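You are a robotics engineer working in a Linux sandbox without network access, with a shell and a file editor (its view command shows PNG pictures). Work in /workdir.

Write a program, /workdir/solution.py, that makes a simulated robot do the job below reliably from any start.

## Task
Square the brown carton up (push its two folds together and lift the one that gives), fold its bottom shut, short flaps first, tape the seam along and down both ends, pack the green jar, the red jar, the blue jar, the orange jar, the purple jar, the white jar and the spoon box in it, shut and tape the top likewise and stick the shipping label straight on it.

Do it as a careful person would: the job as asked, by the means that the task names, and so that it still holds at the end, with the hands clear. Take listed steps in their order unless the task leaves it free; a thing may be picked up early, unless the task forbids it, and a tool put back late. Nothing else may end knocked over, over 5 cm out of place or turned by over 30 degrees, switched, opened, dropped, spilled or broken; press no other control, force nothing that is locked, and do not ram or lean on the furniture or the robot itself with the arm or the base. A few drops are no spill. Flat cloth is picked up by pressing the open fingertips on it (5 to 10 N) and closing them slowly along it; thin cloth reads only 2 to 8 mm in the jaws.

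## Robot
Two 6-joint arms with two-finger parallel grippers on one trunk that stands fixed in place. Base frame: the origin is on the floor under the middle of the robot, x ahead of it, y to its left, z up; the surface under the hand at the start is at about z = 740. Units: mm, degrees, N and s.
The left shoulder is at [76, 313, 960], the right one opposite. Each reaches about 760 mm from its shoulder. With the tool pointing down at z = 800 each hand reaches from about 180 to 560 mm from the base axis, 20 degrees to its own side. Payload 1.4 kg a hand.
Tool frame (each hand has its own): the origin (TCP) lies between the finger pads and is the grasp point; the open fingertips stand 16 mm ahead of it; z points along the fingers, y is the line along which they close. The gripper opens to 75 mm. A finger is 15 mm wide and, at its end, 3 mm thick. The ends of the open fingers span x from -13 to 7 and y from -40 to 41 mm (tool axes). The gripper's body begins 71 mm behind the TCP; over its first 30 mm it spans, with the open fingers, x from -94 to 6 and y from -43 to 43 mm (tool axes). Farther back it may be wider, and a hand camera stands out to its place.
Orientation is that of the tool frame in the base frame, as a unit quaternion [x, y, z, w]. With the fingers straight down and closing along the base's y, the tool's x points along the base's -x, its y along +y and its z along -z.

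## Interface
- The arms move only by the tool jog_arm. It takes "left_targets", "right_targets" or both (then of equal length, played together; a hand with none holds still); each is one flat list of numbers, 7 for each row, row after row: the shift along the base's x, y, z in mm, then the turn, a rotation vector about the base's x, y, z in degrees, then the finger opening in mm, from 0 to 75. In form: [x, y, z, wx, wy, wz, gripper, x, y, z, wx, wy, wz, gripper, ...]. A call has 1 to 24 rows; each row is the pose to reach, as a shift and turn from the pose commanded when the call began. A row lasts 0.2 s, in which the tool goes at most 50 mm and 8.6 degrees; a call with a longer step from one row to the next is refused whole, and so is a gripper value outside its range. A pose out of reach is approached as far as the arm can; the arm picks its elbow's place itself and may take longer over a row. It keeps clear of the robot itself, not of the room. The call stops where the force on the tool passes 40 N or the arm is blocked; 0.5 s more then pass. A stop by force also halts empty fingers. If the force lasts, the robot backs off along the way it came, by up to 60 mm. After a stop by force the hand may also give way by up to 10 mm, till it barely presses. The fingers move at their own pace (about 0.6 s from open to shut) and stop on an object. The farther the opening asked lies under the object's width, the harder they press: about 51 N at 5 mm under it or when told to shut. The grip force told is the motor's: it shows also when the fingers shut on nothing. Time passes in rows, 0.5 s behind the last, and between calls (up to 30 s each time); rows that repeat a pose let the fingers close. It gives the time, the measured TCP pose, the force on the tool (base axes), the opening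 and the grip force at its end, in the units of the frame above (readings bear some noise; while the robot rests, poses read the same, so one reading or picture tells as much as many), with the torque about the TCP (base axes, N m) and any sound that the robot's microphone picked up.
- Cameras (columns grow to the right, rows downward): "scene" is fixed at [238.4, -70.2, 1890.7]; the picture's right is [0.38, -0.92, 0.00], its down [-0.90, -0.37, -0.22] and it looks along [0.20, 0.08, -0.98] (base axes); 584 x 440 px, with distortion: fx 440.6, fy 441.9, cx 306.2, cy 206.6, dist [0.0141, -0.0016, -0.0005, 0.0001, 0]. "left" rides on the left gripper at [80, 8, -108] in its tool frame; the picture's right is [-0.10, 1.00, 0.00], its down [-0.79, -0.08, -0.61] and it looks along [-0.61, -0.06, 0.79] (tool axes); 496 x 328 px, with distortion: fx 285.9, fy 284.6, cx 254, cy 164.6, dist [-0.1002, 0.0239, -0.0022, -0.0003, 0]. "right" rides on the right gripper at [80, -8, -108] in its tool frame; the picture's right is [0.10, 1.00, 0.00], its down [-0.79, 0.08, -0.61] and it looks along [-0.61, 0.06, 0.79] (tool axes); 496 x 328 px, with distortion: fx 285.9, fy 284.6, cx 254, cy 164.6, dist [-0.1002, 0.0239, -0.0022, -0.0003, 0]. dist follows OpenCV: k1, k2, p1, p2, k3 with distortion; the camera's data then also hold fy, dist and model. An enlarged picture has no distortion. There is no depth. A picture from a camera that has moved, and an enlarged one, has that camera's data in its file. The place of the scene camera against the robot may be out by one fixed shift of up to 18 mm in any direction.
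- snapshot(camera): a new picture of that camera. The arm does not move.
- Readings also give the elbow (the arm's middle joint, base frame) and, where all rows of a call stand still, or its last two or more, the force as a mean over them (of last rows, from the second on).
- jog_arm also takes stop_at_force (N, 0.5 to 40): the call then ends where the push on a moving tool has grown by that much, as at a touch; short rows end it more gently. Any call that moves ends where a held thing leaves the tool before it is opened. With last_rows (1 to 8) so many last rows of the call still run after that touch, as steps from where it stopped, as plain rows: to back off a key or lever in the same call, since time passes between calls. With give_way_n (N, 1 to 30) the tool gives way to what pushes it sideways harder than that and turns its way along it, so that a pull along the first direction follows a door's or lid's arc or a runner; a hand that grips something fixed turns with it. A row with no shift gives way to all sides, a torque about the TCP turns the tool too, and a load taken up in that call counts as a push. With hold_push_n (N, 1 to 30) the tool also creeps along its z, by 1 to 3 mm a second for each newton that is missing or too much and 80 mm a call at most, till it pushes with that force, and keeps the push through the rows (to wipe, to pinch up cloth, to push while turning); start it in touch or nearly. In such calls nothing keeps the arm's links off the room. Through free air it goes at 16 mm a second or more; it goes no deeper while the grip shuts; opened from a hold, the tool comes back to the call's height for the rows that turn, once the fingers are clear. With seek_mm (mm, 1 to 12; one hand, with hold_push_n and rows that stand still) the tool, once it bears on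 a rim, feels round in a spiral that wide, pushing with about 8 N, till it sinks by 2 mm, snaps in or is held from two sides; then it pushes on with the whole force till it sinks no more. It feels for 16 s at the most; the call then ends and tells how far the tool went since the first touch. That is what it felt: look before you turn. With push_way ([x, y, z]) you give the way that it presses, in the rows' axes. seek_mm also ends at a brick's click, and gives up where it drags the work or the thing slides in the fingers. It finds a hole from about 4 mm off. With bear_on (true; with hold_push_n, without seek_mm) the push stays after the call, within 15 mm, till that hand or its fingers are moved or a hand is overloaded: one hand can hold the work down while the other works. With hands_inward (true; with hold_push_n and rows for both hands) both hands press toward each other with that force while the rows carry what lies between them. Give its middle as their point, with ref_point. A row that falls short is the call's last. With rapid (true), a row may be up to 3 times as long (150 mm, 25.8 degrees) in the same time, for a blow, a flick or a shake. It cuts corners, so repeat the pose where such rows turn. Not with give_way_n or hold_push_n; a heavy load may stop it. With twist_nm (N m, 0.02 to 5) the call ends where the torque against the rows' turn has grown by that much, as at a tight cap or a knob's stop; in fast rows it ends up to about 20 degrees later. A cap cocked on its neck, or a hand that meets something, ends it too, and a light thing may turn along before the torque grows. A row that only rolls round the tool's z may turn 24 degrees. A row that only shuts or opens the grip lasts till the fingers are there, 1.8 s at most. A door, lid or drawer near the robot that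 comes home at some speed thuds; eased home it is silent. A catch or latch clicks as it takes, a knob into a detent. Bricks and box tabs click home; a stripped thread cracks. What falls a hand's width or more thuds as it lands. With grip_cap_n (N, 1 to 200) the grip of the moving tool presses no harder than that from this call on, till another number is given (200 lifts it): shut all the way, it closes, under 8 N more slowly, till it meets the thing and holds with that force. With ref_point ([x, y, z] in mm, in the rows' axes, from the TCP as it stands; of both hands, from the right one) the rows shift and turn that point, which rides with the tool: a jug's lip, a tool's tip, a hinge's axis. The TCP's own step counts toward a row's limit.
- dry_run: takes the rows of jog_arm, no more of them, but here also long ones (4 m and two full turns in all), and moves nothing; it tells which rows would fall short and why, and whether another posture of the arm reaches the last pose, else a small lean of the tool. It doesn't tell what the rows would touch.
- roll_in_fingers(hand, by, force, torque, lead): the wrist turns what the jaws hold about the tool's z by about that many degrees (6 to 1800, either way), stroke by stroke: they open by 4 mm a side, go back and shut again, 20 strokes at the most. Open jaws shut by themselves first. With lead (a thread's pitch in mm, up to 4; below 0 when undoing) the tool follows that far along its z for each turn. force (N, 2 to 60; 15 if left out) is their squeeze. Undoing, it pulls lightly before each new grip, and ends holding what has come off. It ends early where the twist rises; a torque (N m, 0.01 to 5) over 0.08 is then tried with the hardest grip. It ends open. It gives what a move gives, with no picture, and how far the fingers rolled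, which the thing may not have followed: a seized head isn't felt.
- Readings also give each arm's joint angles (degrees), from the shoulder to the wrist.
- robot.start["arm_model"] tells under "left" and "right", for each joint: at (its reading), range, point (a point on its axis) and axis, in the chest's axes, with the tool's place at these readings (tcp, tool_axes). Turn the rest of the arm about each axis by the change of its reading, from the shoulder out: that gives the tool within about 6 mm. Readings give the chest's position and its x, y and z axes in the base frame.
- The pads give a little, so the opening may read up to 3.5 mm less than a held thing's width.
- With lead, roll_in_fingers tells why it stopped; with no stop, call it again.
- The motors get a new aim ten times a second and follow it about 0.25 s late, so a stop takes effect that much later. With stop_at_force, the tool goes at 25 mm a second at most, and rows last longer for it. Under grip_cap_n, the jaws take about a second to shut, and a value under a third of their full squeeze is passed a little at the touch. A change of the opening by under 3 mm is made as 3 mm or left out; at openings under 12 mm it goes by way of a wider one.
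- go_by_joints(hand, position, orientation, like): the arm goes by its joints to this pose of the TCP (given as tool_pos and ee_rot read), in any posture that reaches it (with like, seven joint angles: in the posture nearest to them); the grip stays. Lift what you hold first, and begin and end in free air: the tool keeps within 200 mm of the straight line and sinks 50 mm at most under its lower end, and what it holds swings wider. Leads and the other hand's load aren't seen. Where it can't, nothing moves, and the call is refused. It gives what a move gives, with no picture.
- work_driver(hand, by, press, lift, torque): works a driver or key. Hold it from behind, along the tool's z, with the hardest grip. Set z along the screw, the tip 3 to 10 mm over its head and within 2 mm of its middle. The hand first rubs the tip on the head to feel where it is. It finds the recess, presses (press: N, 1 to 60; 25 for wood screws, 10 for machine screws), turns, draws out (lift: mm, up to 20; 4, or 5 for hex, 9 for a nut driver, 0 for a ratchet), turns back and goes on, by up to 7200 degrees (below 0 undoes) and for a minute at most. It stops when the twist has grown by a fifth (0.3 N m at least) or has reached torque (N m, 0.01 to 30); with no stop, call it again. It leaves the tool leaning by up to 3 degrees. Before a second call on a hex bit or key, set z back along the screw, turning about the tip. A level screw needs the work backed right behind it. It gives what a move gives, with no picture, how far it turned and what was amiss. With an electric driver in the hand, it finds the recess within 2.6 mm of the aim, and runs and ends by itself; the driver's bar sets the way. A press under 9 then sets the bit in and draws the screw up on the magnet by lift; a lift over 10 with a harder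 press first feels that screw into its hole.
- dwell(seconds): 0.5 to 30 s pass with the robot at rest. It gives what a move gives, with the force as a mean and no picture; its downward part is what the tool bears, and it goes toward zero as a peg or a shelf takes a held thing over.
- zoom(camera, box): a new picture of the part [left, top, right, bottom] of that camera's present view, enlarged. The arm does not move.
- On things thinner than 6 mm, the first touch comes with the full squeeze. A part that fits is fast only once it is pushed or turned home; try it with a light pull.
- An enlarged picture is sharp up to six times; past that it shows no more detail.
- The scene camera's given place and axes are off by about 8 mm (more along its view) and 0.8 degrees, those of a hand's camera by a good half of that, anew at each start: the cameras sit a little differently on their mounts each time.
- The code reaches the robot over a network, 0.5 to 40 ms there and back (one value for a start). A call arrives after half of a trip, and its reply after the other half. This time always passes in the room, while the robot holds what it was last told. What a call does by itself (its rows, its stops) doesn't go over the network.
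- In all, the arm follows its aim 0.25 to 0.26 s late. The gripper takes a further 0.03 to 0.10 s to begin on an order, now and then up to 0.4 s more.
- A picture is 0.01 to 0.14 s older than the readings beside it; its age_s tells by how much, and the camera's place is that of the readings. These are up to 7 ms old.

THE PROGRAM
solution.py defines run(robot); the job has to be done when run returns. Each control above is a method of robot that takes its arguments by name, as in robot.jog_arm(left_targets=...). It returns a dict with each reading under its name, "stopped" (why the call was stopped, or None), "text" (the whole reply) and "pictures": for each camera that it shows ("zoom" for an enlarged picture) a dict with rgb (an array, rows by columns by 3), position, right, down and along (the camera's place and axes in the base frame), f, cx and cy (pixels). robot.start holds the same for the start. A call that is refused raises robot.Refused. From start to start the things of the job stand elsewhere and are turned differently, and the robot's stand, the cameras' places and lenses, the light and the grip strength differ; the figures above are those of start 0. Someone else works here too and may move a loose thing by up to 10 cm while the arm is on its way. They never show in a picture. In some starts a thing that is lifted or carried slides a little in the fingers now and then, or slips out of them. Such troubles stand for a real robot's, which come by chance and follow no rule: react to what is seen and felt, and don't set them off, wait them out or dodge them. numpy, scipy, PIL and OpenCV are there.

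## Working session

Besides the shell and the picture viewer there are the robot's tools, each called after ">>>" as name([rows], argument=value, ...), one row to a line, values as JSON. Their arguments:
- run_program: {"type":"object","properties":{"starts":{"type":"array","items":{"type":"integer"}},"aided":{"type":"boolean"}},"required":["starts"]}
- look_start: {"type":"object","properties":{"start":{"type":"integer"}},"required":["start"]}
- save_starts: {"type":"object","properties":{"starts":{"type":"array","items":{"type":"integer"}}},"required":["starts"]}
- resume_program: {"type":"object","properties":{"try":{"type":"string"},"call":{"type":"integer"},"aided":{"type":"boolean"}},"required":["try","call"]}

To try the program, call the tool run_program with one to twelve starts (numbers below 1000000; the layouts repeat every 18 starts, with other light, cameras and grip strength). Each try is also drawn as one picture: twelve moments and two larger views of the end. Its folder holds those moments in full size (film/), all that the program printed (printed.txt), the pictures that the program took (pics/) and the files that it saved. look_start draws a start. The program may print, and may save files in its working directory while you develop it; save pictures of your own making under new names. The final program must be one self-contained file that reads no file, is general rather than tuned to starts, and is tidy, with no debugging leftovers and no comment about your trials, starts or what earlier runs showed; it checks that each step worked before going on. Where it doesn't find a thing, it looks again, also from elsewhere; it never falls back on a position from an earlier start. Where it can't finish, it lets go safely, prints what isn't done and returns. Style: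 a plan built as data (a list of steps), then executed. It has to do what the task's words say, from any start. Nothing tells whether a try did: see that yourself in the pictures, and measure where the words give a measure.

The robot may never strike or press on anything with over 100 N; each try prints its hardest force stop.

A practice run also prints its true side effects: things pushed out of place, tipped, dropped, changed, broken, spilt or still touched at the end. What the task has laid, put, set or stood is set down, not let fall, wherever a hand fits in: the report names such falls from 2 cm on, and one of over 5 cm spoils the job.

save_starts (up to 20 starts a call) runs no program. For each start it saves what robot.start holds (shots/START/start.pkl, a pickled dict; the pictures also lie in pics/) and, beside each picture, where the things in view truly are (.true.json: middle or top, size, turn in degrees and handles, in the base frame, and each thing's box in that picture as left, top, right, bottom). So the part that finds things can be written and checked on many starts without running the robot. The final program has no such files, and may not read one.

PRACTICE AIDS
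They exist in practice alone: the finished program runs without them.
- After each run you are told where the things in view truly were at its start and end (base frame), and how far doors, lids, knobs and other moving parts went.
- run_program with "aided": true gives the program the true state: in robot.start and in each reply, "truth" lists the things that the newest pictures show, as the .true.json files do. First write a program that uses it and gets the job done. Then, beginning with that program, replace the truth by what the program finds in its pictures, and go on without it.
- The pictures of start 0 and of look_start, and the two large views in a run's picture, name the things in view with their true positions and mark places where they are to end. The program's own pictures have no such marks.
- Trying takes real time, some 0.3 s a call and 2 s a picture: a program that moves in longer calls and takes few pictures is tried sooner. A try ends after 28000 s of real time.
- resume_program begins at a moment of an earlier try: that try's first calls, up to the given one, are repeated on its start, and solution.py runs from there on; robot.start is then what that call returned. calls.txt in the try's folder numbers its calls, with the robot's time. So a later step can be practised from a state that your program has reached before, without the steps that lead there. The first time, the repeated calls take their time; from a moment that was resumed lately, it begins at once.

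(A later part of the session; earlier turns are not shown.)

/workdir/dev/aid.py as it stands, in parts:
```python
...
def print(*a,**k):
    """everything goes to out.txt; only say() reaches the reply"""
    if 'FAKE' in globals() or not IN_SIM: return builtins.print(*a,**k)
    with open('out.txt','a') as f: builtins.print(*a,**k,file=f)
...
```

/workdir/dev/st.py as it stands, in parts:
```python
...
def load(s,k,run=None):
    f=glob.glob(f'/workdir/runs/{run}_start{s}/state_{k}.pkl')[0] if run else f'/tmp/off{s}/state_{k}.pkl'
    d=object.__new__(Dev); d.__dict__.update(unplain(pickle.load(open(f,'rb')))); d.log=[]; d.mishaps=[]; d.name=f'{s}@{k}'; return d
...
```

View /workdir/runs/075_start141/film.png

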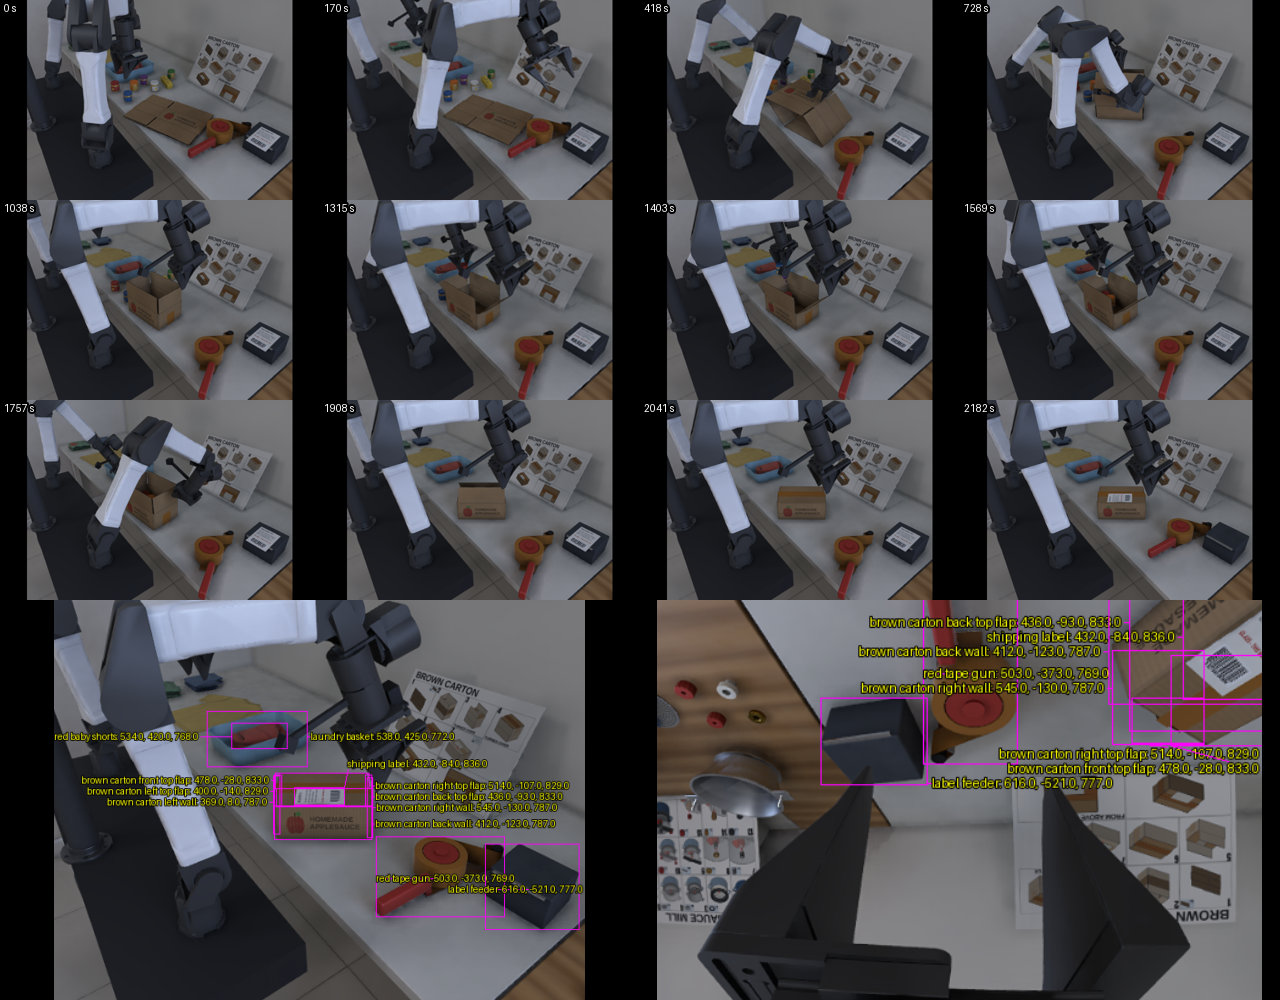

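```bash
cd /workdir; cat src/h_survey.py | sed -n 60,176p; cat runs/075_start141/pics/$(ls runs/075_start141/pics | grep left.json | sed -n 30p) | head -c 700; cat dev/mont.py
```

```text
    cell.sleeve = on_table(390, 85)
    fit_flat(cell, views, 200)
    foot = shift(flat_middle(cell) + BOARD_GUESS)
    cell.things['board'] = [board_solid(foot, 55)]
    board = foot @ rot(Y, -BOARD_LEAN) @ shift(BOARD_SIZE[0] / 2, 0, 0)
    for hand in HANDS:
        views += varied_views(cell, hand, [at(cell.sleeve, (10, -135, FLAT_HEIGHT))], 7)
        views += varied_views(cell, hand, at(board, vec(-30, vec(-90, 90), 0)), 6)
        cell.go_home(hand)
    scene = overview(cell)
    grids = plane_grid(shift(flat_middle(cell) + FLAT_HEIGHT * Z), 180, 240, 0.8), plane_grid(board, 200, 300, 0.8)
    sightings = match_up([*views, scene], grids)
    errors, points, misses = adjust(views, sightings)
    expect(len(points) > 100 and np.median(misses) < 0.5, 'the pictures do not agree with each other')
    correct(cell, views, errors)
    fit_flat(cell, views[:11], 66)
    cell.things['board'] = [board_solid(fit_board(foot, points[sightings.plane == 1]))]
    x, y, _ = at(inv(cell.sleeve), points).T
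    on_carton = (sightings.plane == 0) & (np.abs(x) < LONG_WALL / 2) & (np.abs(y + SHORT) < LONG / 2)
    cell.survey = Survey(views, scene, sightings, on_carton)
    settle(cell)


def settle(cell, touches=()):
    """Works out the errors of the arms and the fixed camera, and with them the carton's and the board's places."""
    views, scene, sightings, on_carton = cell.survey
    errors, points, _ = adjust(views, sightings, on_carton, touches)
    correct(cell, views, errors)
    own = sightings.view == len(views)
    cell.scene_error = scene_error(scene, sightings.ray[own], points[sightings.point[own]])
    expect(fit_flat(cell, views[:11], 22), 'the flat carton is not to be seen')
    cell.flat = cell.sleeve
    cell.board = fit_board(shift(flat_middle(cell) + BOARD_GUESS), points[sightings.plane == 1])
    cell.things['board'] = [board_solid(cell.board)]


def map_clutter(cell, views):
    """Blocks round whatever else stands on the goods' side of the table."""
    grid = plane_grid(shift(flat_middle(cell) + vec(120, 440, 55)), 260, 300, 5)
    odd = seen = 0
    for view in views:
        free = view.clear * (1 - grown(view.covered(map(corners, cell.solids('table', 'unknown'))), 4))
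        weight = view.sample(free, grid) * unit(place(view.pose) - grid)[..., 2] ** 4
        odd, seen = odd + weight * (norm(view.sample(view.tints(), grid)[..., :2]) > 0.15), seen + weight
    patches, count = ndimage.label(ndimage.binary_opening(odd > 0.6 * seen + 0.05, iterations=2))
    spans = [(points.min(0), points.max(0)) for number in range(count) if len(points := grid[patches == number + 1]) > 120]
    return [block(np.eye(4), (*low[:2] - 5, TABLE), (*high[:2] + 5, TABLE + HIGHEST_THING - 8)) for low, high in spans]


def near_edge(cell, views):
    """How far ahead the table begins: the line across it along which most views show an edge."""
    ahead = np.arange(140, flat_middle(cell)[0] - 70, 2)
    lines = vec(ahead[:, None], np.arange(-400, 501, 30), TABLE)
    worth = 0
    for view in views:
        bare = 1 - grown(view.covered(map(corners, cell.solids('table', 'unknown', 'board'))), 3)
        support, lengths = view.trace(view.edges() * bare[..., None], lines)
        worth = worth + ((support - 0.25) * lengths).sum(-1)
    return ahead[worth.argmax()]


def survey(cell):
    """Finds the tape gun, the label, the goods and what else stands near them."""
    middle = flat_middle(cell)
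    cell.set_thing(GUN, shift(middle + GUN_GUESS + GUN_LEVEL * Z))
    find_gun(cell)
    cell.set_thing(FEEDER, shift(middle + LABEL_GUESS + LABEL_LEVEL * Z))
    find_label(cell)
    cell.table = np.array([(near_edge(cell, cell.survey.views), middle[1] - 200),
                           (place(cell.board)[0] + 120, middle[1] + 540)])
    views, region = scan_goods(cell)
    grid = plane_grid(region @ shift(0, 0, JAR_HEIGHT), 320, 400, 2)
    rounds, tints = lid_maps(cell.survey.views + views, grid, 2)
    for name in ITEMS[:-1]:
        scores = lid_scores(cell, name, rounds, tints, grid)
        print(name, round(scores.max(), 2), end=' ')  #dbg
        cell.set_thing(name, shift(grid.reshape(-1, 3)[scores.argmax()] - JAR_HEIGHT * Z))
        if scores.max() < 0.5:
            find_item(cell, name)
    found = item_search(cell, SPOON_BOX)(views, region, 330)
    cell.set_thing(SPOON_BOX, found.pose)
    if not found.sure:
        find_item(cell, SPOON_BOX)
    cell.things['clutter'] = map_clutter(cell, views)
    points = np.vstack([cell.points(name) for name in (FEEDER, *ITEMS)])[:, :2]
    cell.table = np.array([(near_edge(cell, cell.survey.views + views), points[:, 1].min()), points.max(0) + 25])
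    del cell.things['unknown']


def touch_table(cell, hand, wish):
    """Presses the fingertips lightly on a bare spot near the wished one, and tells the joints' readings there."""
    c = choices(x=range(200, 620, 20), y=range(-500, 501, 20))
    spots = on_table(c.x, c.y, atan2(c.y - BASE[hand][1], c.x - BASE[hand][0]))
    costs = np.where(cell.inside_table(place(spots)) > 25, norm(place(spots) - wish) / 150, np.inf)
    above, near = cell.choose(hand, spots @ shift(0, 0, vec(70, 5)) @ DOWN @ shift(-TOUCH_POINT), 0, costs).way
    cell.travel(hand, above, 0)
    expect(not cell.move(speed=5, hold=1, stop_at_force=22, **{hand: Aim(near)}), 'something is in the way')
    friction = max(0, -cell.felt(hand)[2])
    print('friction', round(friction, 1), end=' ')  #dbg
    expect(cell.press(hand, -Z, friction + 5, most=20) < 20, 'the fingertips did not meet the table')
    joints = cell.arms[hand].joints
    print('touch', hand, at(cell.arms[hand].pose, TOUCH_POINT))  #dbg
    cell.move(speed=20, **{hand: Aim(above)})
    return hand, joints


def feel_table(cell):
    """Touches the table near and far with each hand, which settles the fingertips' heights; a touch too early is left out."""
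    touches = []
    for hand in HANDS:
        touches += [touch_table(cell, hand, flat_middle(cell) + vec(x, -SIDE[hand] * y, 0))
                    for x, y in ((-110, 220), (150, 130))]
        cell.go_home(hand)
    settle(cell, [(hand, joints) for hand, joints in touches
                  if at(true_pose(hand, joints, cell.arms[hand].errors), TOUCH_POINT)[2] < TABLE + 2.5])
    cell.survey = None
    print('after', [at(true_pose(h, j, cell.arms[h].errors), TOUCH_POINT)[2].round(1) for h, j in touches])  #dbg
{"position": [226.8, 195.4, 1172.1], "right": [-0.3427, 0.5867, -0.7337], "down": [0.7682, 0.6246, 0.1408], "along": [0.5409, -0.5155, -0.6647], "f": 285.9, "cx": 254.0, "cy": 164.6, "fy": 284.6, "dist": [-0.1002, 0.0239, -0.0022, -0.0003, 0], "model": "radial", "age_s": 0.027}import sys,glob
from PIL import Image, ImageDraw, ImageEnhance
import numpy as np
def mont(files,out,cols=3,scale=1.0,gain=True):
    ims=[Image.open(f).convert('RGB') for f in files]
    w=int(max(i.width for i in ims)*scale);h=int(max(i.height for i in ims)*scale)
    rows=(len(ims)+cols-1)//cols
    W=Image.new('RGB',(w*min(cols,len(ims)),h*rows))
    for k,(f,i) in enumerate(zip(files,ims)):
        if gain:
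            a=np.asarray(i).astype(float); g=min(2.0,235/max(60,np.percentile(a,99))); i=Image.fromarray(np.clip(a*max(g,1),0,255).astype('uint8'))
        i=i.resize((int(i.width*scale),int(i.height*scale)),Image.LANCZOS)
        ImageDraw.Draw(i).text((3,3),f.split('/')[-1][:-4],fill=(255,255,0))
        W.paste(i,(w*(k%cols),h*(k//cols)))
    W.save(out)
if __name__=='__main__':
    cols=int(sys.argv[1]);scale=float(sys.argv[2])
    mont(sys.argv[3:],'/workdir/pics/m.png',cols,scale)
```

```bash
cd /workdir; cat > dev/lp.py <<'E'
"""lp.py RUN_start n0 n1: lists the pictures"""
import sys,glob,json,numpy as np
for f in sorted(glob.glob(f'/workdir/runs/{sys.argv[1]}/pics/*.json'),key=lambda f:int(f.split('/')[-1].split('_')[0])):
    n=int(f.split('/')[-1].split('_')[0])
    if int(sys.argv[2])<=n<=int(sys.argv[3]):
        j=json.load(open(f)); p=np.array(j['position']); a=np.array(j['along']); h=p+a*(790-p[2])/a[2]
        print(f.split('/')[-1][:-5], '' if 'scene' in f else f'{p[2]:.0f}@{h[0]:.0f},{h[1]:.0f}',end=' | ')
print()
E
python3 dev/lp.py 075_start141 560 680; python3 dev/lp.py 075_start142 600 900
```

```text
566_left 1026@401,160 | 571_scene  | 576_scene  | 579_left 1187@460,-313 | 583_right 1092@565,74 | 587_left 1004@696,245 | 590_scene  | 602_left 1025@584,195 | 606_left 947@758,282 | 611_scene  | 617_scene  | 620_left 1187@467,-320 | 624_right 1095@574,81 | 628_left 1027@389,226 | 632_left 959@446,340 | 640_scene  | 643_left 1186@453,-305 | 647_right 1094@565,79 | 651_left 1025@393,172 | 655_left 1024@465,157 | 659_left 1026@390,223 | 663_left 980@410,296 | 667_left 1026@460,239 | 671_left 1023@468,329 | 675_left 960@426,165 | 
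600_scene  | 603_left 1214@361,-80 | 607_right 1178@497,307 | 611_left 1005@673,-2 | 614_scene  | 627_left 1020@448,261 | 630_scene  | 638_scene  | 641_left 1214@361,-75 | 645_right 1178@497,312 | 649_left 1022@454,259 | 653_left 977@452,107 | 657_left 1019@527,216 | 661_left 1036@492,103 | 664_scene  | 676_left 1022@450,261 | 679_scene  | 690_scene  | 693_left 1214@360,-75 | 697_right 1179@492,308 | 701_left 1020@458,206 | 704_left 940@484,193 | 708_left 976@456,111 | 711_left 938@475,91 | 717_scene  | 720_left 1214@360,-76 | 724_right 1178@493,308 | 728_scene  | 736_scene  | 739_left 1240@359,-181 | 743_right 1205@346,-18 | 747_left 1016@473,108 | 750_left 936@518,101 | 754_left 972@540,172 | 757_left 1001@487,222 | 761_left 1016@466,109 | 764_left 937@493,93 | 768_left 976@544,175 | 771_left 1002@484,226 | 776_left 1020@571,121 | 779_left 936@587,94 | 783_left 1046@593,-24 | 786_left 1055@425,-13 | 790_left 1018@391,186 | 793_left 935@407,155 | 797_left 1016@491,245 | 800_left 936@532,255 | 804_left 1024@500,261 | 807_left 981@526,249 | 811_left 973@490,105 | 814_left 976@447,109 | 818_left 1178@475,-184 | 821_left 1181@394,-277 | 824_left 1178@568,-151 | 827_left 1205@508,38 | 831_left 1179@688,108 | 834_left 1072@603,-384 | 837_left 1072@603,-384 | 841_left 1186@589,362 | 845_left 1016@479,124 | 848_left 936@523,116 | 852_left 976@548,176 | 855_left 1002@487,225 | 859_left 1019@472,123 | 862_left 938@498,106 | 866_left 976@539,193 | 869_left 1003@505,226 | 873_left 1017@581,131 | 876_left 934@620,106 | 881_left 1019@513,217 | 884_left 979@500,225 | 888_left 1002@457,122 | 891_left 893@509,63 | 895_left 1020@509,220 | 898_left 981@493,231 | 
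```

```bash
cd /workdir/runs/075_start142/pics; python3 ../../../dev/mont.py 3 0.85 649_left.png 653_left.png 657_left.png 661_left.png 676_left.png 701_left.png 704_left.png 708_left.png 711_left.png 747_left.png 750_left.png 754_left.png; cd ..; python3 ../../dev/lp.py 075_start142 380 600
```

```text
380_left 1124@842,-492 | 384_right 1226@567,-259 | 388_right 1091@552,-398 | 391_right 993@569,-402 | 396_right 946@528,-341 | 407_right 1075@437,-325 | 410_right 1036@515,-449 | 415_right 970@384,-458 | 420_scene  | 463_scene  | 466_left 1143@850,-685 | 470_right 1204@550,-253 | 474_scene  | 481_scene  | 484_left 1180@561,-313 | 488_right 1176@497,305 | 492_scene  | 499_scene  | 502_left 1146@454,49 | 506_right 1148@463,-26 | 510_scene  | 517_scene  | 520_left 1215@365,-78 | 524_right 1178@500,309 | 528_scene  | 533_scene  | 536_left 1215@368,-79 | 540_right 1179@503,309 | 544_left 1021@437,238 | 547_scene  | 559_left 1027@594,235 | 563_left 946@759,124 | 568_scene  | 574_scene  | 577_left 1212@367,-80 | 581_right 1177@505,310 | 585_left 1018@450,228 | 589_left 974@531,275 | 594_scene  | 600_scene  | 
```

View /workdir/pics/m.png

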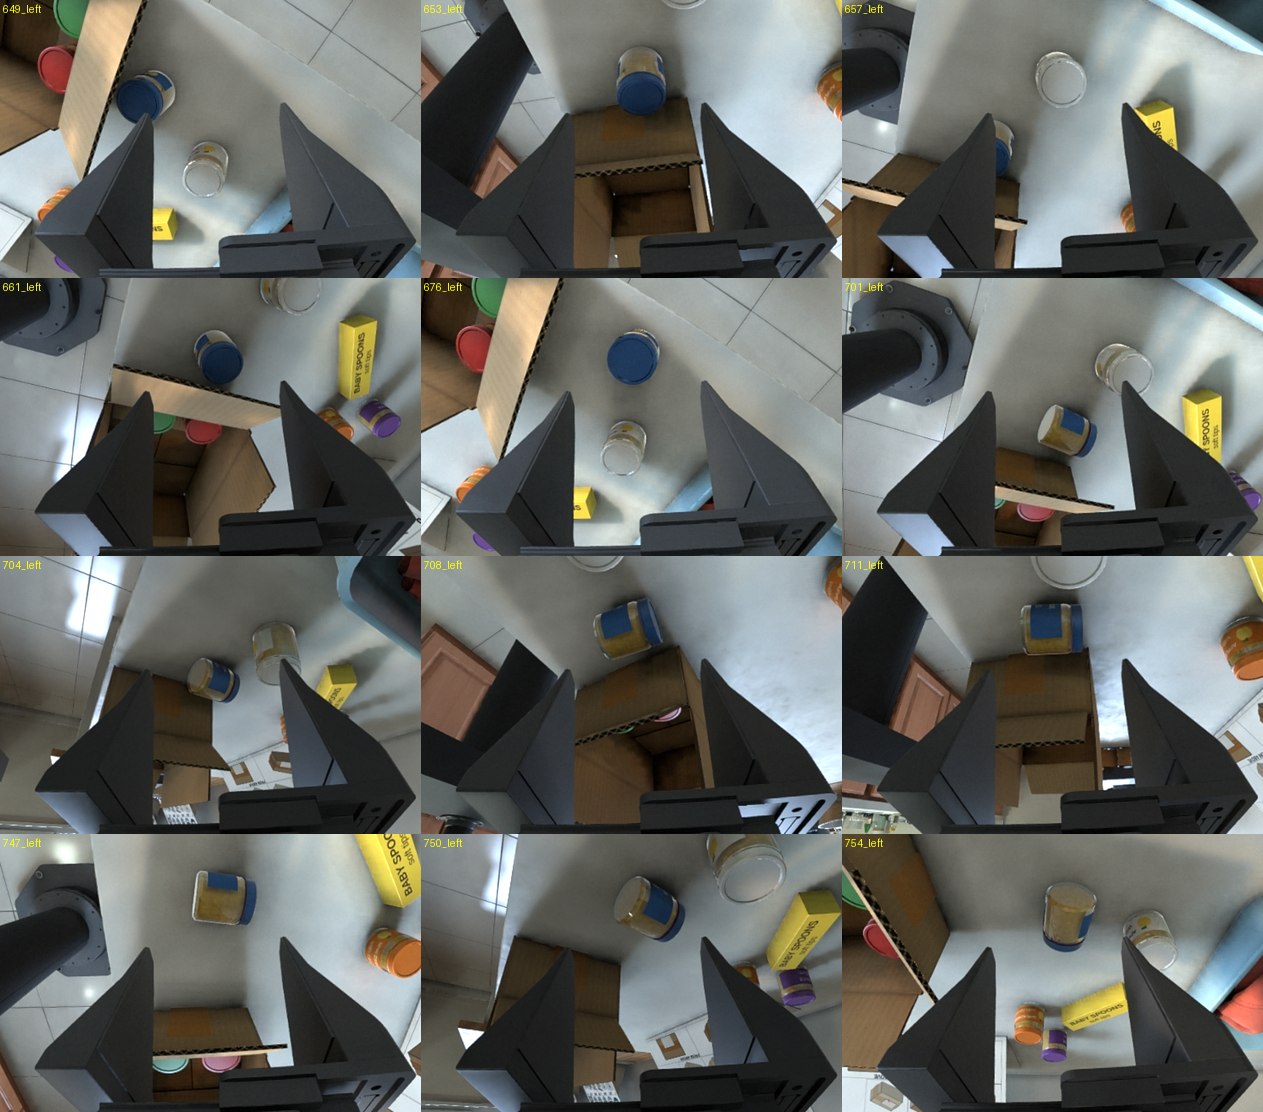

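```bash
cd /workdir; sed -n 1,50p src/g_find.py; grep -n "^def \|^class " src/g_find.py src/e_sight.py; sed -n '/^def lid_maps/,$p' src/g_find.py
```

```text
# ---------------------------------------------------------------------------------------------
# Finding things: their outlines are laid over the patches of their colour
# ---------------------------------------------------------------------------------------------

TINTS = {'card': (0.18, 0.25), 'card in glare': (0.18, 0.25), 'slate': (-0.08, -0.11, -0.23), 'sauce': (0.15, 0.38),
         'yellow': (0.14, 0.86, -0.08), 'green': (-0.55, 0.53, -0.18), 'red': (1.0, 0.05, -0.2),
         'blue': (-0.47, -0.48, -0.165), 'orange': (0.57, 0.7, -0.135), 'purple': (0.36, -0.63, -0.15)}


def likeness(tints, colour):
    """From 1 where a tint is of this colour, or of one of these, to -1 where it is of another."""
    if isinstance(colour, tuple):
        return np.max([likeness(tints, one) for one in colour], 0)
    if colour == 'white':
        return np.clip(np.minimum(2 - norm(tints[..., :2]) / 0.07, 2 + tints[..., 2] / 0.04), -1, 1)
    wanted, least = np.float32(TINTS[colour]), 0.68 if colour == 'card' else 0.5
    tints = tints[..., :len(wanted)]
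    strength = tints @ wanted / (wanted @ wanted)
    aside = norm(tints - strength[..., None] * wanted) / norm(wanted)
    return np.clip(4 * np.min([strength - least, 2.3 - strength, 0.5 * strength + 0.1 - aside], 0), -1, 1)


class Outline:
    """Lays the outline of a thing over views.

    Its shape maps numbers to solids, and to others that hide them; `firmness` holds each number toward 0.
    """

    def __init__(self, views, colour, shape, masks, firmness=0):
        self.views, self.shape, self.firmness = views, shape, firmness
        self.likeness = [likeness(view.tints(), colour) * view.clear * (1 - grown(view.covered(map(corners, masks)), 3))
                         for view in views]

    def sums(self, numbers):
        """For each row of numbers, the sum of the likeness within the outline."""
        solids, hiding = self.shape(*np.transpose(numbers))
        hulls = [np.broadcast_to(points, (len(numbers), *points.shape[-2:])) for points in map(corners, solids + hiding)]
        totals = np.zeros(len(numbers))
        for view, image in zip(self.views, self.likeness):
            canvas = np.zeros(image.shape, 'uint8')
            for row, parts in enumerate(zip(*map(view.project, hulls))):
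                for number, pixels in enumerate(parts):
                    paint(canvas, pixels, int(number < len(solids)))
                left, top, width, height = cv2.boundingRect(canvas)
                window = np.s_[top:top + height, left:left + width]
                totals[row] += np.einsum('ij,ij', image[window], canvas[window])
                canvas[window] = 0
        return totals
src/g_find.py:12:def likeness(tints, colour):
src/g_find.py:25:class Outline:
src/g_find.py:84:class Wireframe(Outline):
src/g_find.py:118:class Marked(Outline):
src/g_find.py:129:def moved(pose, x, y, yaw):
src/g_find.py:134:def around(reach, step, yaws=(0,), more=0):
src/g_find.py:143:def lid_maps(views, grid, step):
src/g_find.py:168:def in_front(cell, name):
src/g_find.py:173:def outline_search(cell, name, colour, shape, yaws, angles=()):
src/g_find.py:186:def lid_scores(cell, name, rounds, tints, grid):
src/g_find.py:196:def lies(pose):
src/g_find.py:200:def may_lie(cell, name):
src/g_find.py:204:def lid_search(cell, name, views, near, reach=125):
src/g_find.py:212:def fallen_search(cell, name, views, near, reach=125):
src/g_find.py:238:def item_search(cell, name):
src/g_find.py:244:def locate(cell, name, search, guess, hands, distance):
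src/g_find.py:264:def sleeve_search(cell, angle):
src/g_find.py:269:def find_sleeve(cell):
src/g_find.py:285:def box_search(cell):
src/g_find.py:315:def find_box(cell):
src/g_find.py:336:def gun_search(cell):
src/g_find.py:342:def find_gun(cell):
src/g_find.py:348:def label_search(cell):
src/g_find.py:354:def find_label(cell):
src/g_find.py:358:def scan_goods(cell):
src/g_find.py:369:def find_item(cell, name):
src/g_find.py:378:def loose(cell):
src/g_find.py:383:def follow_goods(cell):
src/g_find.py:393:def colour_share(cell, colour, frame, half_x, half_y):
src/g_find.py:400:def expect_unmoved(cell):
src/e_sight.py:10:def camera_pose(picture):
src/e_sight.py:16:def corners(solid):
src/e_sight.py:24:def paint(canvas, pixels, ink):
src/e_sight.py:28:def grown(mask, radius):
src/e_sight.py:32:class View:
src/e_sight.py:97:class HandView(View):
src/e_sight.py:111:def overview(cell):
src/e_sight.py:120:def plane_grid(frame, half_x, half_y, step):
src/e_sight.py:126:def camera_ways(cell, hand, targets, distances):
src/e_sight.py:141:def take_view(cell, hand, pose=None):
src/e_sight.py:150:def take_views(cell, hand, poses):
src/e_sight.py:159:def in_sight(arm, cameras, points):
src/e_sight.py:165:def scan(cell, hand, points, count):
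src/e_sight.py:176:def sight_room(cell, hand, eyes, target, name):
src/e_sight.py:182:def look(cell, hand, points, distance, name=None, unlike=()):
def lid_maps(views, grid, step):
    """For a level grid: how round an edge runs about each point at a lid's radius, and the tint within.

    Of many views several have to show it, since one alone may be fooled by a glare.
    """
    span = np.arange(-(26 // step), 26 // step + 1) * step
    offsets = span + 1j * span[:, None]
    ring = np.exp(-((np.abs(offsets) - LID_RADIUS) / max(1, step)) ** 2 + 2j * np.angle(offsets))
    ring, disc = ring / np.abs(ring).sum(), np.float32(np.abs(offsets) < 15)
    rounds, tints, weights = 0, 0, 1e-6
    for view in views:
        image, seen = view.sample(view.tints() * np.float32([1, 1, 4]), grid), view.sample(view.clear, grid) > 0.99
        down, right = np.gradient(image, step, axis=(0, 1))
        edges = ((right + 1j * down) ** 2).sum(-1)
        edges = seen * edges / (np.abs(edges) + 0.02 ** 2)
        weight = cv2.filter2D(np.float32(seen), -1, np.abs(ring)) ** 4 * unit(place(view.pose) - grid)[..., 2] ** 4
        rounds = rounds + weight * (cv2.filter2D(edges.real, -1, ring.real) + cv2.filter2D(edges.imag, -1, ring.imag))
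        tints = tints + weight[..., None] * cv2.filter2D(image, -1, disc / disc.sum()) * vec(1, 1, 0.25)
        weights = weights + weight
    return rounds / np.maximum(weights, 0.2 if len(views) < 5 else 1.2), tints / weights[..., None]


Found = namedtuple('Found', 'pose sure more agreement', defaults=((), 0))


def in_front(cell, name):
    """The solids that may hide a part of this thing."""
    return cell.solids('table', 'board', 'clutter', 'unknown', name)


def outline_search(cell, name, colour, shape, yaws, angles=()):
    """A search for a thing near a pose. Its shape may take angles too, which are near the given ones."""
    def search(views, near, reach=110):
        outline = Outline(views, colour,
                          lambda x, y, yaw, *more: shape(moved(near, x, y, yaw), *map(np.add, more, angles)),
                          in_front(cell, name), np.array([0, 0, 0] + [0.15] * len(angles)))
        numbers = outline.fit(around(reach, 22, yaws, len(angles)), [12, 12, 6] + [8] * len(angles))
        agreement = outline.agreement(numbers)
        print(f'<{name} {agreement:.2f}>', end='')  #dbg
        return Found(moved(near, *numbers[:3]), agreement > 0.66, numbers[3:] + angles, agreement)
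    return search


def lid_scores(cell, name, rounds, tints, grid):
    """How much each point of the grid looks like the middle of this jar's lid.

    A white one stands out less, and at the table's edge a glare on the floor may pass for it.
    """
    colour, from_edge = name.split()[0], grid[..., 0] - cell.table[0, 0]
    scores = np.minimum(rounds, rounds * likeness(tints, colour)) * (cell.inside_table(grid) > -30) * (from_edge > -8)
    return scores * np.where(from_edge > 10, 1.3, 0.9) if colour == 'white' else scores


def lies(pose):
    return pose[2, 2] < 0.5


def may_lie(cell, name):
    return name in cell.lost or name in cell.poses and lies(cell.poses[name])


def lid_search(cell, name, views, near, reach=125):
    """A search for a standing jar."""
    grid = plane_grid(shift(place(near) + (JAR_HEIGHT - JAR_RADIUS * (1 - near[2, 2])) * Z), reach + 30, reach + 30, 1)
    scores = lid_scores(cell, name, *lid_maps(views, grid, 1), grid) * (norm(grid - grid.mean((0, 1))) < reach + 4)
    pose = shift(grid.reshape(-1, 3)[scores.argmax()] - JAR_HEIGHT * Z)
    return Found(pose, scores.max() > 0.62, agreement=scores.max())


def fallen_search(cell, name, views, near, reach=125):
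    """A search for a jar that has slipped out of a hand, and may lie on its side."""
    def jar(x, y, yaw, tilt):
        middle = vec(x, y, JAR_HEIGHT / 2 + (JAR_RADIUS - JAR_HEIGHT / 2) * sin(tilt))
        return on_table(*place(near)[:2]) @ shift(middle) @ rot(Z, yaw) @ rot(Y, tilt) @ shift(0, 0, -JAR_HEIGHT / 2)

    def above(low, *numbers):
        return [drum(jar(*numbers) @ shift(0, 0, low), JAR_RADIUS - 1, JAR_HEIGHT - low)], []

    standing, colour, masks = lid_search(cell, name, views, near, reach), name.split()[0], in_front(cell, name)
    if standing.sure:
        return standing
    whole = Outline(views, ('sauce', colour), partial(above, 0), masks)
    marked = Marked(Outline(views, colour, partial(above, JAR_HEIGHT - LID_HEIGHT), masks),
                    views, ('sauce', colour), partial(above, 0), masks)
    middle = whole.fit(around(reach, 22, more=1), [12, 12, 0, 0], 2)
    upright, lying = (marked.fit(middle + around(8, 8, yaws, 1) + (0, 0, 0, tilt), [6, 6, tilt / 9, 0], 4)
                      for tilt, yaws in ((0, [0]), (90, range(0, 360, 30))))
    area = 1 + sum(view.covered(map(corners, above(0, *lying)[0])).sum() for view in views)
    if_upright, if_lying = marked.sums(np.array([upright, lying])) / area
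    print(f'<fallen {if_upright:.2f} {if_lying:.2f}>', end='')  #dbg
    if if_lying > 1.1 * if_upright and if_lying > standing.agreement:
        return Found(jar(*lying), if_lying > 0.52, agreement=if_lying)
    return standing if standing.agreement > if_upright else Found(jar(*upright), False, agreement=if_upright)


def item_search(cell, name):
    if name == SPOON_BOX:
        return outline_search(cell, name, 'yellow', lambda pose: (item_solids(name, pose), []), range(-90, 90, 30))
    return partial(fallen_search if may_lie(cell, name) else lid_search, cell, name)


def locate(cell, name, search, guess, hands, distance):
    """Looks for a thing where it should be, again from other sides, where something like it shows, and round about."""
    guesses = [moved(guess, x, y, 0) for x, y in ((0, 0), (0, 0), (130, 0), (0, -130), (-130, 0), (0, 130))]
    earlier, hints = [], []
    for _ in range(10):
        near, views = guesses.pop(0), []
        for hand in hands:
            views.append(look(cell, hand, at(near @ inv(guess), cell.points(name)), distance, name, unlike=views + earlier))
            if hands.count(hand) == 1 or len(views) == len(hands):
                cell.go_home(hand)
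        found, earlier, cell.views = search(views, near), views, views
        if found.sure and norm(place(found.pose - near)) < distance / 5:
            return found
        if found.sure or found.agreement > 0.25 and sum(norm(place(found.pose - hint)) < 20 for hint in hints) < 2:
            hints.append(found.pose)
            guesses.insert(0, found.pose)
        guesses = guesses or [guess]
    raise NotSeen(f'the {name} is not to be seen')


def sleeve_search(cell, angle):
    return outline_search(cell, 'carton', 'card', lambda base, opened: (sleeve_solids(base, opened if angle > 10 else angle), []),
                          (-24, -12, 0, 12, 24), [angle])


def find_sleeve(cell):
    """Finds the lying sleeve, and how far it stands open."""
    def search(views, near):
        if cell.opened > FLAT_ANGLE:
            found = box_search(cell.supposed(box=near @ LYING))(views, near @ LYING)
            if found.sure and abs(found.more[0]) < 9:
                return Found(found.pose @ inv(LYING), True, [90])
        return max((sleeve_search(cell, angle)(views, near) for angle in angles), key=lambda found: found.agreement)

    angles = (FLAT_ANGLE, 35, 60, 90) if cell.opened > FLAT_ANGLE else (FLAT_ANGLE,)
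    cell.scene = overview(cell)
    found = locate(cell, 'carton', search, cell.sleeve, HANDS, 400)
    cell.set_sleeve(found.pose, found.more[0])
    follow_goods(cell)


def box_search(cell):
    """A search for the box near a pose, by its colour and its edges. It may be a little out of square."""
    def shape(near, x, y, yaw, skew, *bends):
        box = moved(near, x, y, yaw) @ (np.eye(4) + sin(skew)[..., None, None] * np.outer((1, 0, 0, 0), (0, 1, 0, 0)))
        inside = Solid(box @ rot(X, 90), vec(LONG, SHORT_WALL, SHORT) / 2)
        return [*box_solids(box, [*map(np.add, bends, cell.upper)], cell.lower), inside], []

    def search(views, near, reach=110):
        parts = partial(shape, near), in_front(cell, 'carton')
        patch = Outline(views, 'card', *parts)
        frame = Wireframe(plainness, views, 'card in glare', *parts, vec(0, 0, 0, 1, *[0.04] * 4))
        numbers = patch.fit(around(reach, 22, (-24, -12, 0, 12, 24), 5), [12, 12, 6, 0, 0, 0, 0, 0], 2)
        numbers = frame.fit(numbers + around(8, 4, (-2, 0, 2), 5), [3, 3, 2, 2, 0, 0, 0, 0], 2)
        for _ in range(2):
            for side in range(4 * free):
                tries = np.tile(numbers, (38, 1))
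                tries[1:, 4 + side] = np.arange(-80, 101, 5) - cell.upper[side]
                numbers = frame.fit(tries, [0], 0)
            numbers = frame.fit(numbers[None], [4, 4, 2, 2] + [4 * free] * 4, 4)
        borne, in_sight = frame.rims(numbers[None])
        support = borne.sum() / (in_sight.sum() + 200)
        print(f'<box {support:.2f} skew {numbers[3]:.0f}>', end='')  #dbg
        return Found(moved(near, *numbers[:3]), support > 0.38, numbers[3:] + (0, *cell.upper), frame.worth(numbers[None])[0])

    free, loose_flap, shut_flap = cell.upper != SHUT, (1, 1, 1, 0.5), (0, 0.5, 0.5, 0.5)
    plainness = ([loose_flap if free else shut_flap] * 4 + [(0, 0.5, 0.5, 0)] * 4
                 + [loose_flap if cell.lower != SHUT else shut_flap] * 4 + [(0, 0, 0, 0)])
    return search


def find_box(cell):
    """Finds the box and the angles of its upper flaps.

    It is also looked for in the states `or_else`, in case it did not follow the hands.
    """
    def search(views, near):
        finds = [(box_search(state)(views, shift(place(near - state.box) * (X + Y)) @ state.box), state)
                 for state in states]
        found, state = max(finds, key=lambda find: find[0].agreement * (1.11 if find[1] is cell else 1))
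        return found._replace(more=(found.more[1:], state))

    states = [cell, *(state for state in cell.or_else if state.upper != cell.upper or state.box is not cell.box)]
    cell.scene = overview(cell)
    found = locate(cell, 'carton', search, cell.box, HANDS, 400)
    seen, state = found.more
    print('seen', I(seen), end='')  #dbg
    cell.lower, cell.bottom_up, cell.or_else = state.lower, state.bottom_up, []
    cell.set_box(found.pose, np.where(np.abs(seen - state.upper) > 7, seen, state.upper))
    follow_goods(cell)


def gun_search(cell):
    def red_parts(gun):
        return [block(gun, (-58, -9.5, -13), (70, 9.5, 13)), drum(gun @ shift(128.7, 27.5, 24.5), 36, 1)], []
    return outline_search(cell, GUN, 'red', red_parts, range(-30, 31, 15))


def find_gun(cell):
    cell.set_thing(GUN, locate(cell, GUN, gun_search(cell), cell.poses[GUN], ['right'] * 2, 320).pose)
    if GUN not in cell.handled:
        cell.gun_home = cell.poses[GUN]


def label_search(cell):
    def feeder_round_label(label):
        return [block(label, (-24, -57, -LABEL_LEVEL), (84, 57, -1))], [label_solid(label)]
    return outline_search(cell, FEEDER, 'slate', feeder_round_label, range(-30, 31, 15))


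def find_label(cell):
    cell.set_thing(FEEDER, locate(cell, FEEDER, label_search(cell), cell.poses[FEEDER], ['right'] * 2, 250).pose)


def scan_goods(cell):
    """Views of all the table where the goods may be, and the middle of that part."""
    low, high = np.maximum(cell.table[0], cell.table[1] - 740), cell.table[1]
    region = on_table(*(low + high) / 2)
    points = plane_grid(region, *(high - low) / 2, 30).reshape(-1, 3)
    bare = gap(np.c_[points, 0 * points[:, 0]][:, None], cell.solids('table', 'unknown', *ITEMS)) > 15
    views = scan(cell, 'left', points[bare] + JAR_HEIGHT * Z, 8)
    cell.go_home('left')
    return views, region


def find_item(cell, name):
    search, hands = item_search(cell, name), ['left'] * (1 + may_lie(cell, name))
    try:
        cell.set_thing(name, locate(cell, name, search, cell.poses[name], hands, 260).pose)
    except NotSeen:
        cell.set_thing(name, search(*scan_goods(cell), 380).pose)
        cell.set_thing(name, locate(cell, name, search, cell.poses[name], hands, 260).pose)


def loose(cell):
    """The goods that stand on the table, the nearest to the work first."""
    return sorted(set(ITEMS) & set(cell.things), key=lambda name: norm(place(cell.poses[name]) - WORK))


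def follow_goods(cell):
    """Follows up those goods that the last view from above shows at a new place."""
    for name in loose(cell):
        found = item_search(cell, name)([cell.scene], cell.poses[name])
        if found.sure and norm(place(found.pose - cell.poses[name])) > 18:
            print('watch', name, I(place(found.pose - cell.poses[name])))  #dbg
            cell.set_thing(name, found.pose)
            find_item(cell, name)


def colour_share(cell, colour, frame, half_x, half_y):
    """The largest share of a level patch that one of the last views shows in this colour."""
    grid = plane_grid(frame, half_x, half_y, 3)
    return max((view.sample(likeness(view.tints(), colour) * view.clear, grid) > 0.3).mean()
               for view in (cell.scene, *cell.views))


def expect_unmoved(cell):
    """The last look before touching the carton: no card may show where there was none before."""
    before, now = cell.scene, overview(cell)
    was_card = ndimage.binary_fill_holes(grown(np.uint8(likeness(before.tints(), 'card') > -0.3), 2))
    now.hide(map(corners, in_front(cell, 'carton')), 4)
    near = grown(now.covered([cell.points('carton')]), 45) * now.clear * before.clear
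    strayed = ndimage.binary_opening((likeness(now.tints(), 'card') * near > 0.3) & ~was_card)
    print('strayed', strayed.sum(), end=' ')  #dbg
    expect(strayed.sum() < 60, 'the carton has been moved')
```

```bash
cd /workdir; sed -n 50,128p src/g_find.py | grep -v '^$'; sed -n 28,118p src/e_sight.py | grep -v '^$'; sed -n 141,199p src/e_sight.py | grep -v '^$'
```

```text
        return totals
    def worth(self, numbers):
        return self.sums(numbers) - np.minimum(self.firmness * numbers ** 2, 150).sum(-1)
    def fit(self, starts, steps, halvings=7):
        """The numbers of the most worth, searched from the best of the `starts` in ever finer steps."""
        numbers, steps = starts[self.worth(starts).argmax()], np.diag(steps)[np.flatnonzero(steps)]
        for scale in 0.5 ** np.arange(halvings):
            for _ in range(10):
                here, *around = self.worth(numbers + scale * np.vstack([0 * numbers, steps, -steps]))
                more, less = np.split(np.array(around), 2)
                if max(around) <= here:
                    break
                moves = np.where(more > less, 1, -1) * (np.maximum(more, less) > here)
                moves = np.array([moves, moves * (np.maximum(more, less) == max(around))])
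                tries = numbers + scale * moves @ steps
                numbers = tries[self.worth(tries).argmax()]
        return numbers
    def agreement(self, numbers):
        """The share of the outline along which the colour does end."""
        steps = []
        for view, likeness in zip(self.views, self.likeness):
            shown, hiding = (view.covered(map(corners, solids)) for solids in self.shape(*numbers))
            inside, seen = shown & ~hiding, np.float32(likeness != 0)
            (near, near_weight), (far, far_weight) = (
                [cv2.blur(image * side, (11, 11))[grown(inside, 1) > inside] for image in (likeness, seen)]
                for side in (inside, 1 - inside))
            both = np.minimum(near_weight, far_weight) > 0.3
            steps += list(near[both] / near_weight[both] - far[both] / far_weight[both])
        return (np.array(steps) > 0.45).sum() / (len(steps) + 10)
class Wireframe(Outline):
    """Also lays the rims of a thing's thin panels over the edges in the views."""
    SPAN = np.linspace(-0.88, 0.88, 8)
    RIMS = np.array([vec(SPAN, 0, 1), vec(1, 0, SPAN), vec(-1, 0, SPAN), vec(SPAN, 0, -1)])
    def __init__(self, plainness, views, *more):
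        super().__init__(views, *more)
        self.plainness, self.edges = np.array(plainness)[..., None], [view.edges() for view in views]
    def rims(self, numbers):
        """For each row of numbers and each panel: the length of its rims that is borne out, and that is in sight."""
        panels, _ = self.shape(*np.transpose(numbers))
        poses = np.stack(np.broadcast_arrays(*(panel.pose for panel in panels)), 1)
        halves, back = np.array([panel.half for panel in panels])[:, None], np.linalg.inv(poses)
        lines = at(poses[:, :, None, None], self.RIMS * halves[:, None])
        local = np.float32(lines.reshape(len(poses), 1, -1, 3) @ np.swapaxes(back[..., :3, :3], -1, -2)
                           + place(back)[:, :, None])
        borne = in_sight = 0
        for view, edges in zip(self.views, self.edges):
            eye = np.float32(at(back, place(view.pose)))[:, :, None]
            behind = -local[..., 1] * np.sign(eye[..., 1])
            crossing = local + (eye - local) * (behind / (np.abs(behind) + np.abs(eye[..., 1])))[..., None]
            hidden = ((behind > 2.5) & (np.abs(crossing) < halves)[..., ::2].all(-1)).any(1)
            support, lengths = view.trace(edges, lines)
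            lengths = lengths * self.plainness * ~hidden.reshape(lengths.shape)
            borne, in_sight = borne + (support * lengths).sum((-1, -2)), in_sight + lengths.sum((-1, -2))
        return borne, in_sight
    def sums(self, numbers):
        borne, in_sight = self.rims(numbers)
        return (borne - in_sight / 4).sum(-1) + super().sums(numbers) / 12
class Marked(Outline):
    """Also lays the outline of a part of the thing over the patches of that part's own colour."""
    def __init__(self, part, *more):
        super().__init__(*more)
        self.part = part
    def sums(self, numbers):
        return super().sums(numbers) + 2 * self.part.sums(numbers)
def grown(mask, radius):
    return cv2.dilate(mask, cv2.getStructuringElement(cv2.MORPH_ELLIPSE, (2 * radius + 1,) * 2))
class View:
    """One picture, freed of distortion, and where it was taken from. `clear` is 0 where the robot is in the way."""
    def __init__(self, picture):
        self.pose = self.reading = camera_pose(picture)
        self.focus, self.centre = vec(picture['f'], picture['fy']), vec(picture['cx'], picture['cy'])
        lens = np.vstack([np.c_[np.diag(self.focus), self.centre], Z])
        rgb = np.asarray(picture['rgb'], 'uint8')
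        pixels, _ = cv2.initUndistortRectifyMap(lens, np.array(picture['dist'], float), None, lens,
                                                rgb.shape[1::-1], cv2.CV_32FC2)
        self.rgb = cv2.remap(rgb, pixels, None, cv2.INTER_CUBIC, borderMode=cv2.BORDER_REPLICATE)
        self.clear = np.ones(rgb.shape[:2], 'float32')
    def hide(self, hulls, margin):
        self.clear = self.clear * (1 - grown(self.covered(hulls), margin))
    def hide_balls(self, balls, margin):
        balls = balls[at(inv(self.pose), balls[:, :3])[:, 2] > 40]
        self.hide(corners(Solid(shift(balls[:, :3]), balls[:, None, 3:] + 6)), margin)
    def project(self, points):
        """The pixels (column, row) of points; those behind the camera land far outside the picture."""
        local = (points - place(self.pose)) @ self.pose[:3, :3]
        flat = local[..., :2] / np.maximum(local[..., 2:], np.abs(local[..., :2]).max(-1, keepdims=True) / 20)
        return flat * self.focus + self.centre
    def sample(self, image, points):
        """The values of an image of this view at a grid (rows, columns, 3) of points; 0 out of sight."""
        return cv2.remap(image, self.project(points).astype('float32'), None, cv2.INTER_LINEAR)
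    def covered(self, hulls):
        """1 where the picture shows the hull of any of these sets of points."""
        mask = np.zeros(self.rgb.shape[:2], 'uint8')
        for points in hulls:
            if (at(inv(self.pose), points)[:, 2] > 0).any():
                paint(mask, self.project(points), 1)
        return mask
    def tints(self):
        """Each pixel's tint: the logarithms of red to green, green to blue and brightness, less the table's."""
        red, green, blue = np.log(cv2.GaussianBlur(np.float32(self.rgb), (0, 0), 0.7) + 4).transpose(2, 0, 1)
        tints = np.dstack([red - green, green - blue, (red + green + blue) / 12])
        clear = self.clear[::4, ::4]
        pixels, table = tints[::4, ::4][clear == clear.max()], np.zeros(3)
        for reach in (0.14, 0.1, 0.1):
            apart = norm(pixels[:, :2] - table[:2])
            grey = pixels[apart <= max(reach, apart.min())]
            table = np.median(grey[grey[:, 2] >= np.percentile(grey[:, 2], 85) - 0.12], 0)
        return np.float32(tints - table)
    def edges(self):
        """Each pixel's edge, as a vector at twice the angle of its gradient and of length 1 if plain, and `clear`."""
        down, right = np.gradient(self.tints() * np.float32([1, 1, 4]), axis=(0, 1))
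        edges = ((right + 1j * down) ** 2).sum(-1)
        edges = cv2.GaussianBlur(np.float32(np.dstack([edges.real, edges.imag, np.abs(edges)])), (0, 0), 1.2)
        return np.dstack([edges[..., :2] / (edges[..., 2:] + 0.05 ** 2), self.clear])
    def trace(self, edges, lines):
        """For even rows of points (n, ..., k, 3): how well an edge runs along each, and its share of the line in pixels."""
        pixels = self.project(lines)
        step = (pixels[..., 1:2, :] - pixels[..., :1, :]) @ (1, 1j)
        found = self.sample(edges, lines.reshape(len(lines), -1, 3)).reshape(lines.shape)
        return -(found[..., :2] @ (1, 1j) * np.exp(-2j * np.angle(step))).real, np.minimum(np.abs(step), 40) * found[..., 2]
class HandView(View):
    def __init__(self, arm, picture):
        super().__init__(picture)
        self.hand, self.joints = arm.hand, arm.joints
        finger = FINGER_EDGES * vec(1, 1.3, 1) + arm.width / 2 * Y
        self.hide((at(arm.reading, part) for part in (finger, finger * vec(1, -1, 1), GRIPPER_PLATE)), 11)
        self.pose = self.corrected(arm.errors)
    def corrected(self, errors):
        """The camera's true pose, given the errors of its arm."""
        return (true_pose(self.hand, self.joints, errors) @ inv(forward(self.hand, self.joints))
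                @ self.reading @ twist(errors[..., CAMERA]))
def overview(cell):
    """A view from the fixed camera above the table."""
    view = View(cell.call('snapshot', camera='scene')['pictures']['scene'])
    view.pose = cell.scene_error @ view.reading
    for arm in cell.arms.values():
        view.hide_balls(arm.balls(arm.pose), 2)
    return view
def take_view(cell, hand, pose=None):
    if pose is not None:
        cell.travel(hand, pose, 75)
    cell.call('dwell', seconds=0.5)
    view = HandView(cell.arms[hand], cell.call('snapshot', camera=hand)['pictures'][hand])
    view.hide_balls(cell.arms[OTHER[hand]].balls(), 11)
    return view
def take_views(cell, hand, poses):
    """Views from all these poses, the nearest first."""
    arm, poses, views = cell.arms[hand], list(poses), []
    while poses:
        poses.sort(key=lambda pose: -np.abs(arm.joints_for(pose) - arm.joints).max())
        views.append(take_view(cell, hand, poses.pop()))
    return views
def in_sight(arm, cameras, points):
    """How well (0 to 1) each of the points lies inside the free part of the picture from each camera pose."""
    inside = cv2.distanceTransform(np.pad(np.uint8(arm.sight.clear), 1), cv2.DIST_L2, 3)
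    return arm.sight.sample(np.minimum(inside / 20, 1), at(arm.sight.pose @ inv(cameras)[:, None], points))
def scan(cell, hand, points, count):
    """Views that between them show all the points from high above."""
    poses, cameras = camera_ways(cell, hand, points[::len(points) // 20], (320, 420))
    lines = place(cameras)[:, None] - points
    worth = in_sight(cell.arms[hand], cameras, points) * unit(lines)[..., 2] ** 4 * np.minimum(1, 400 / norm(lines)) ** 2
    picks = []
    for _ in range(count):
        picks.append(np.exp(-3 * (worth + worth[picks].sum(0))).sum(-1).argmin())
    return take_views(cell, hand, poses[picks])
def sight_room(cell, hand, eyes, target, name):
    """The room round the lines from these eyes to a target, past everything but the named thing."""
    lines = np.pad(target + (eyes - target)[:, None] * np.linspace(0.1, 0.9, 17)[:, None], ((0, 0), (0, 0), (0, 1)))
    return np.minimum(gap(lines, cell.solids('table', name)), gap_between(lines, cell.arms[OTHER[hand]].balls()) / 3)
def look(cell, hand, points, distance, name=None, unlike=()):
    """A steep view of the points, past everything but the named thing, from another side than the views `unlike`."""
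    arm, target = cell.arms[hand], (points.min(0) + points.max(0)) / 2
    targets = target + vec(0, 0.25, 0.5)[:, None] * (WORK - 100 * SIDE[hand] * Y - target) * (X + Y)
    for count in (1, 3):
        poses, cameras = camera_ways(cell, hand, targets[:count], distance * vec(1, 1.15, 1.35, 1.6, 1.9))
        if len(poses) > 8:
            break
    expect(len(poses), f'the {hand} camera cannot get there')
    lines = place(cameras) - target
    costs = (2 * norm(lines) / distance - atan2(lines[:, 2], norm(lines[:, :2])) / 30
             - np.minimum(sight_room(cell, hand, place(cameras), target, name), 25) / 8
             - 8 * in_sight(arm, cameras, points).mean(-1) + np.abs(arm.joints_for(poses) - arm.joints).max(-1) / 80)
    for view in unlike:
        costs += np.maximum(0, 3 - 5 * norm(unit(lines) - unit(place(view.pose) - target)))
    return take_view(cell, hand, poses[costs.argmin()])
```

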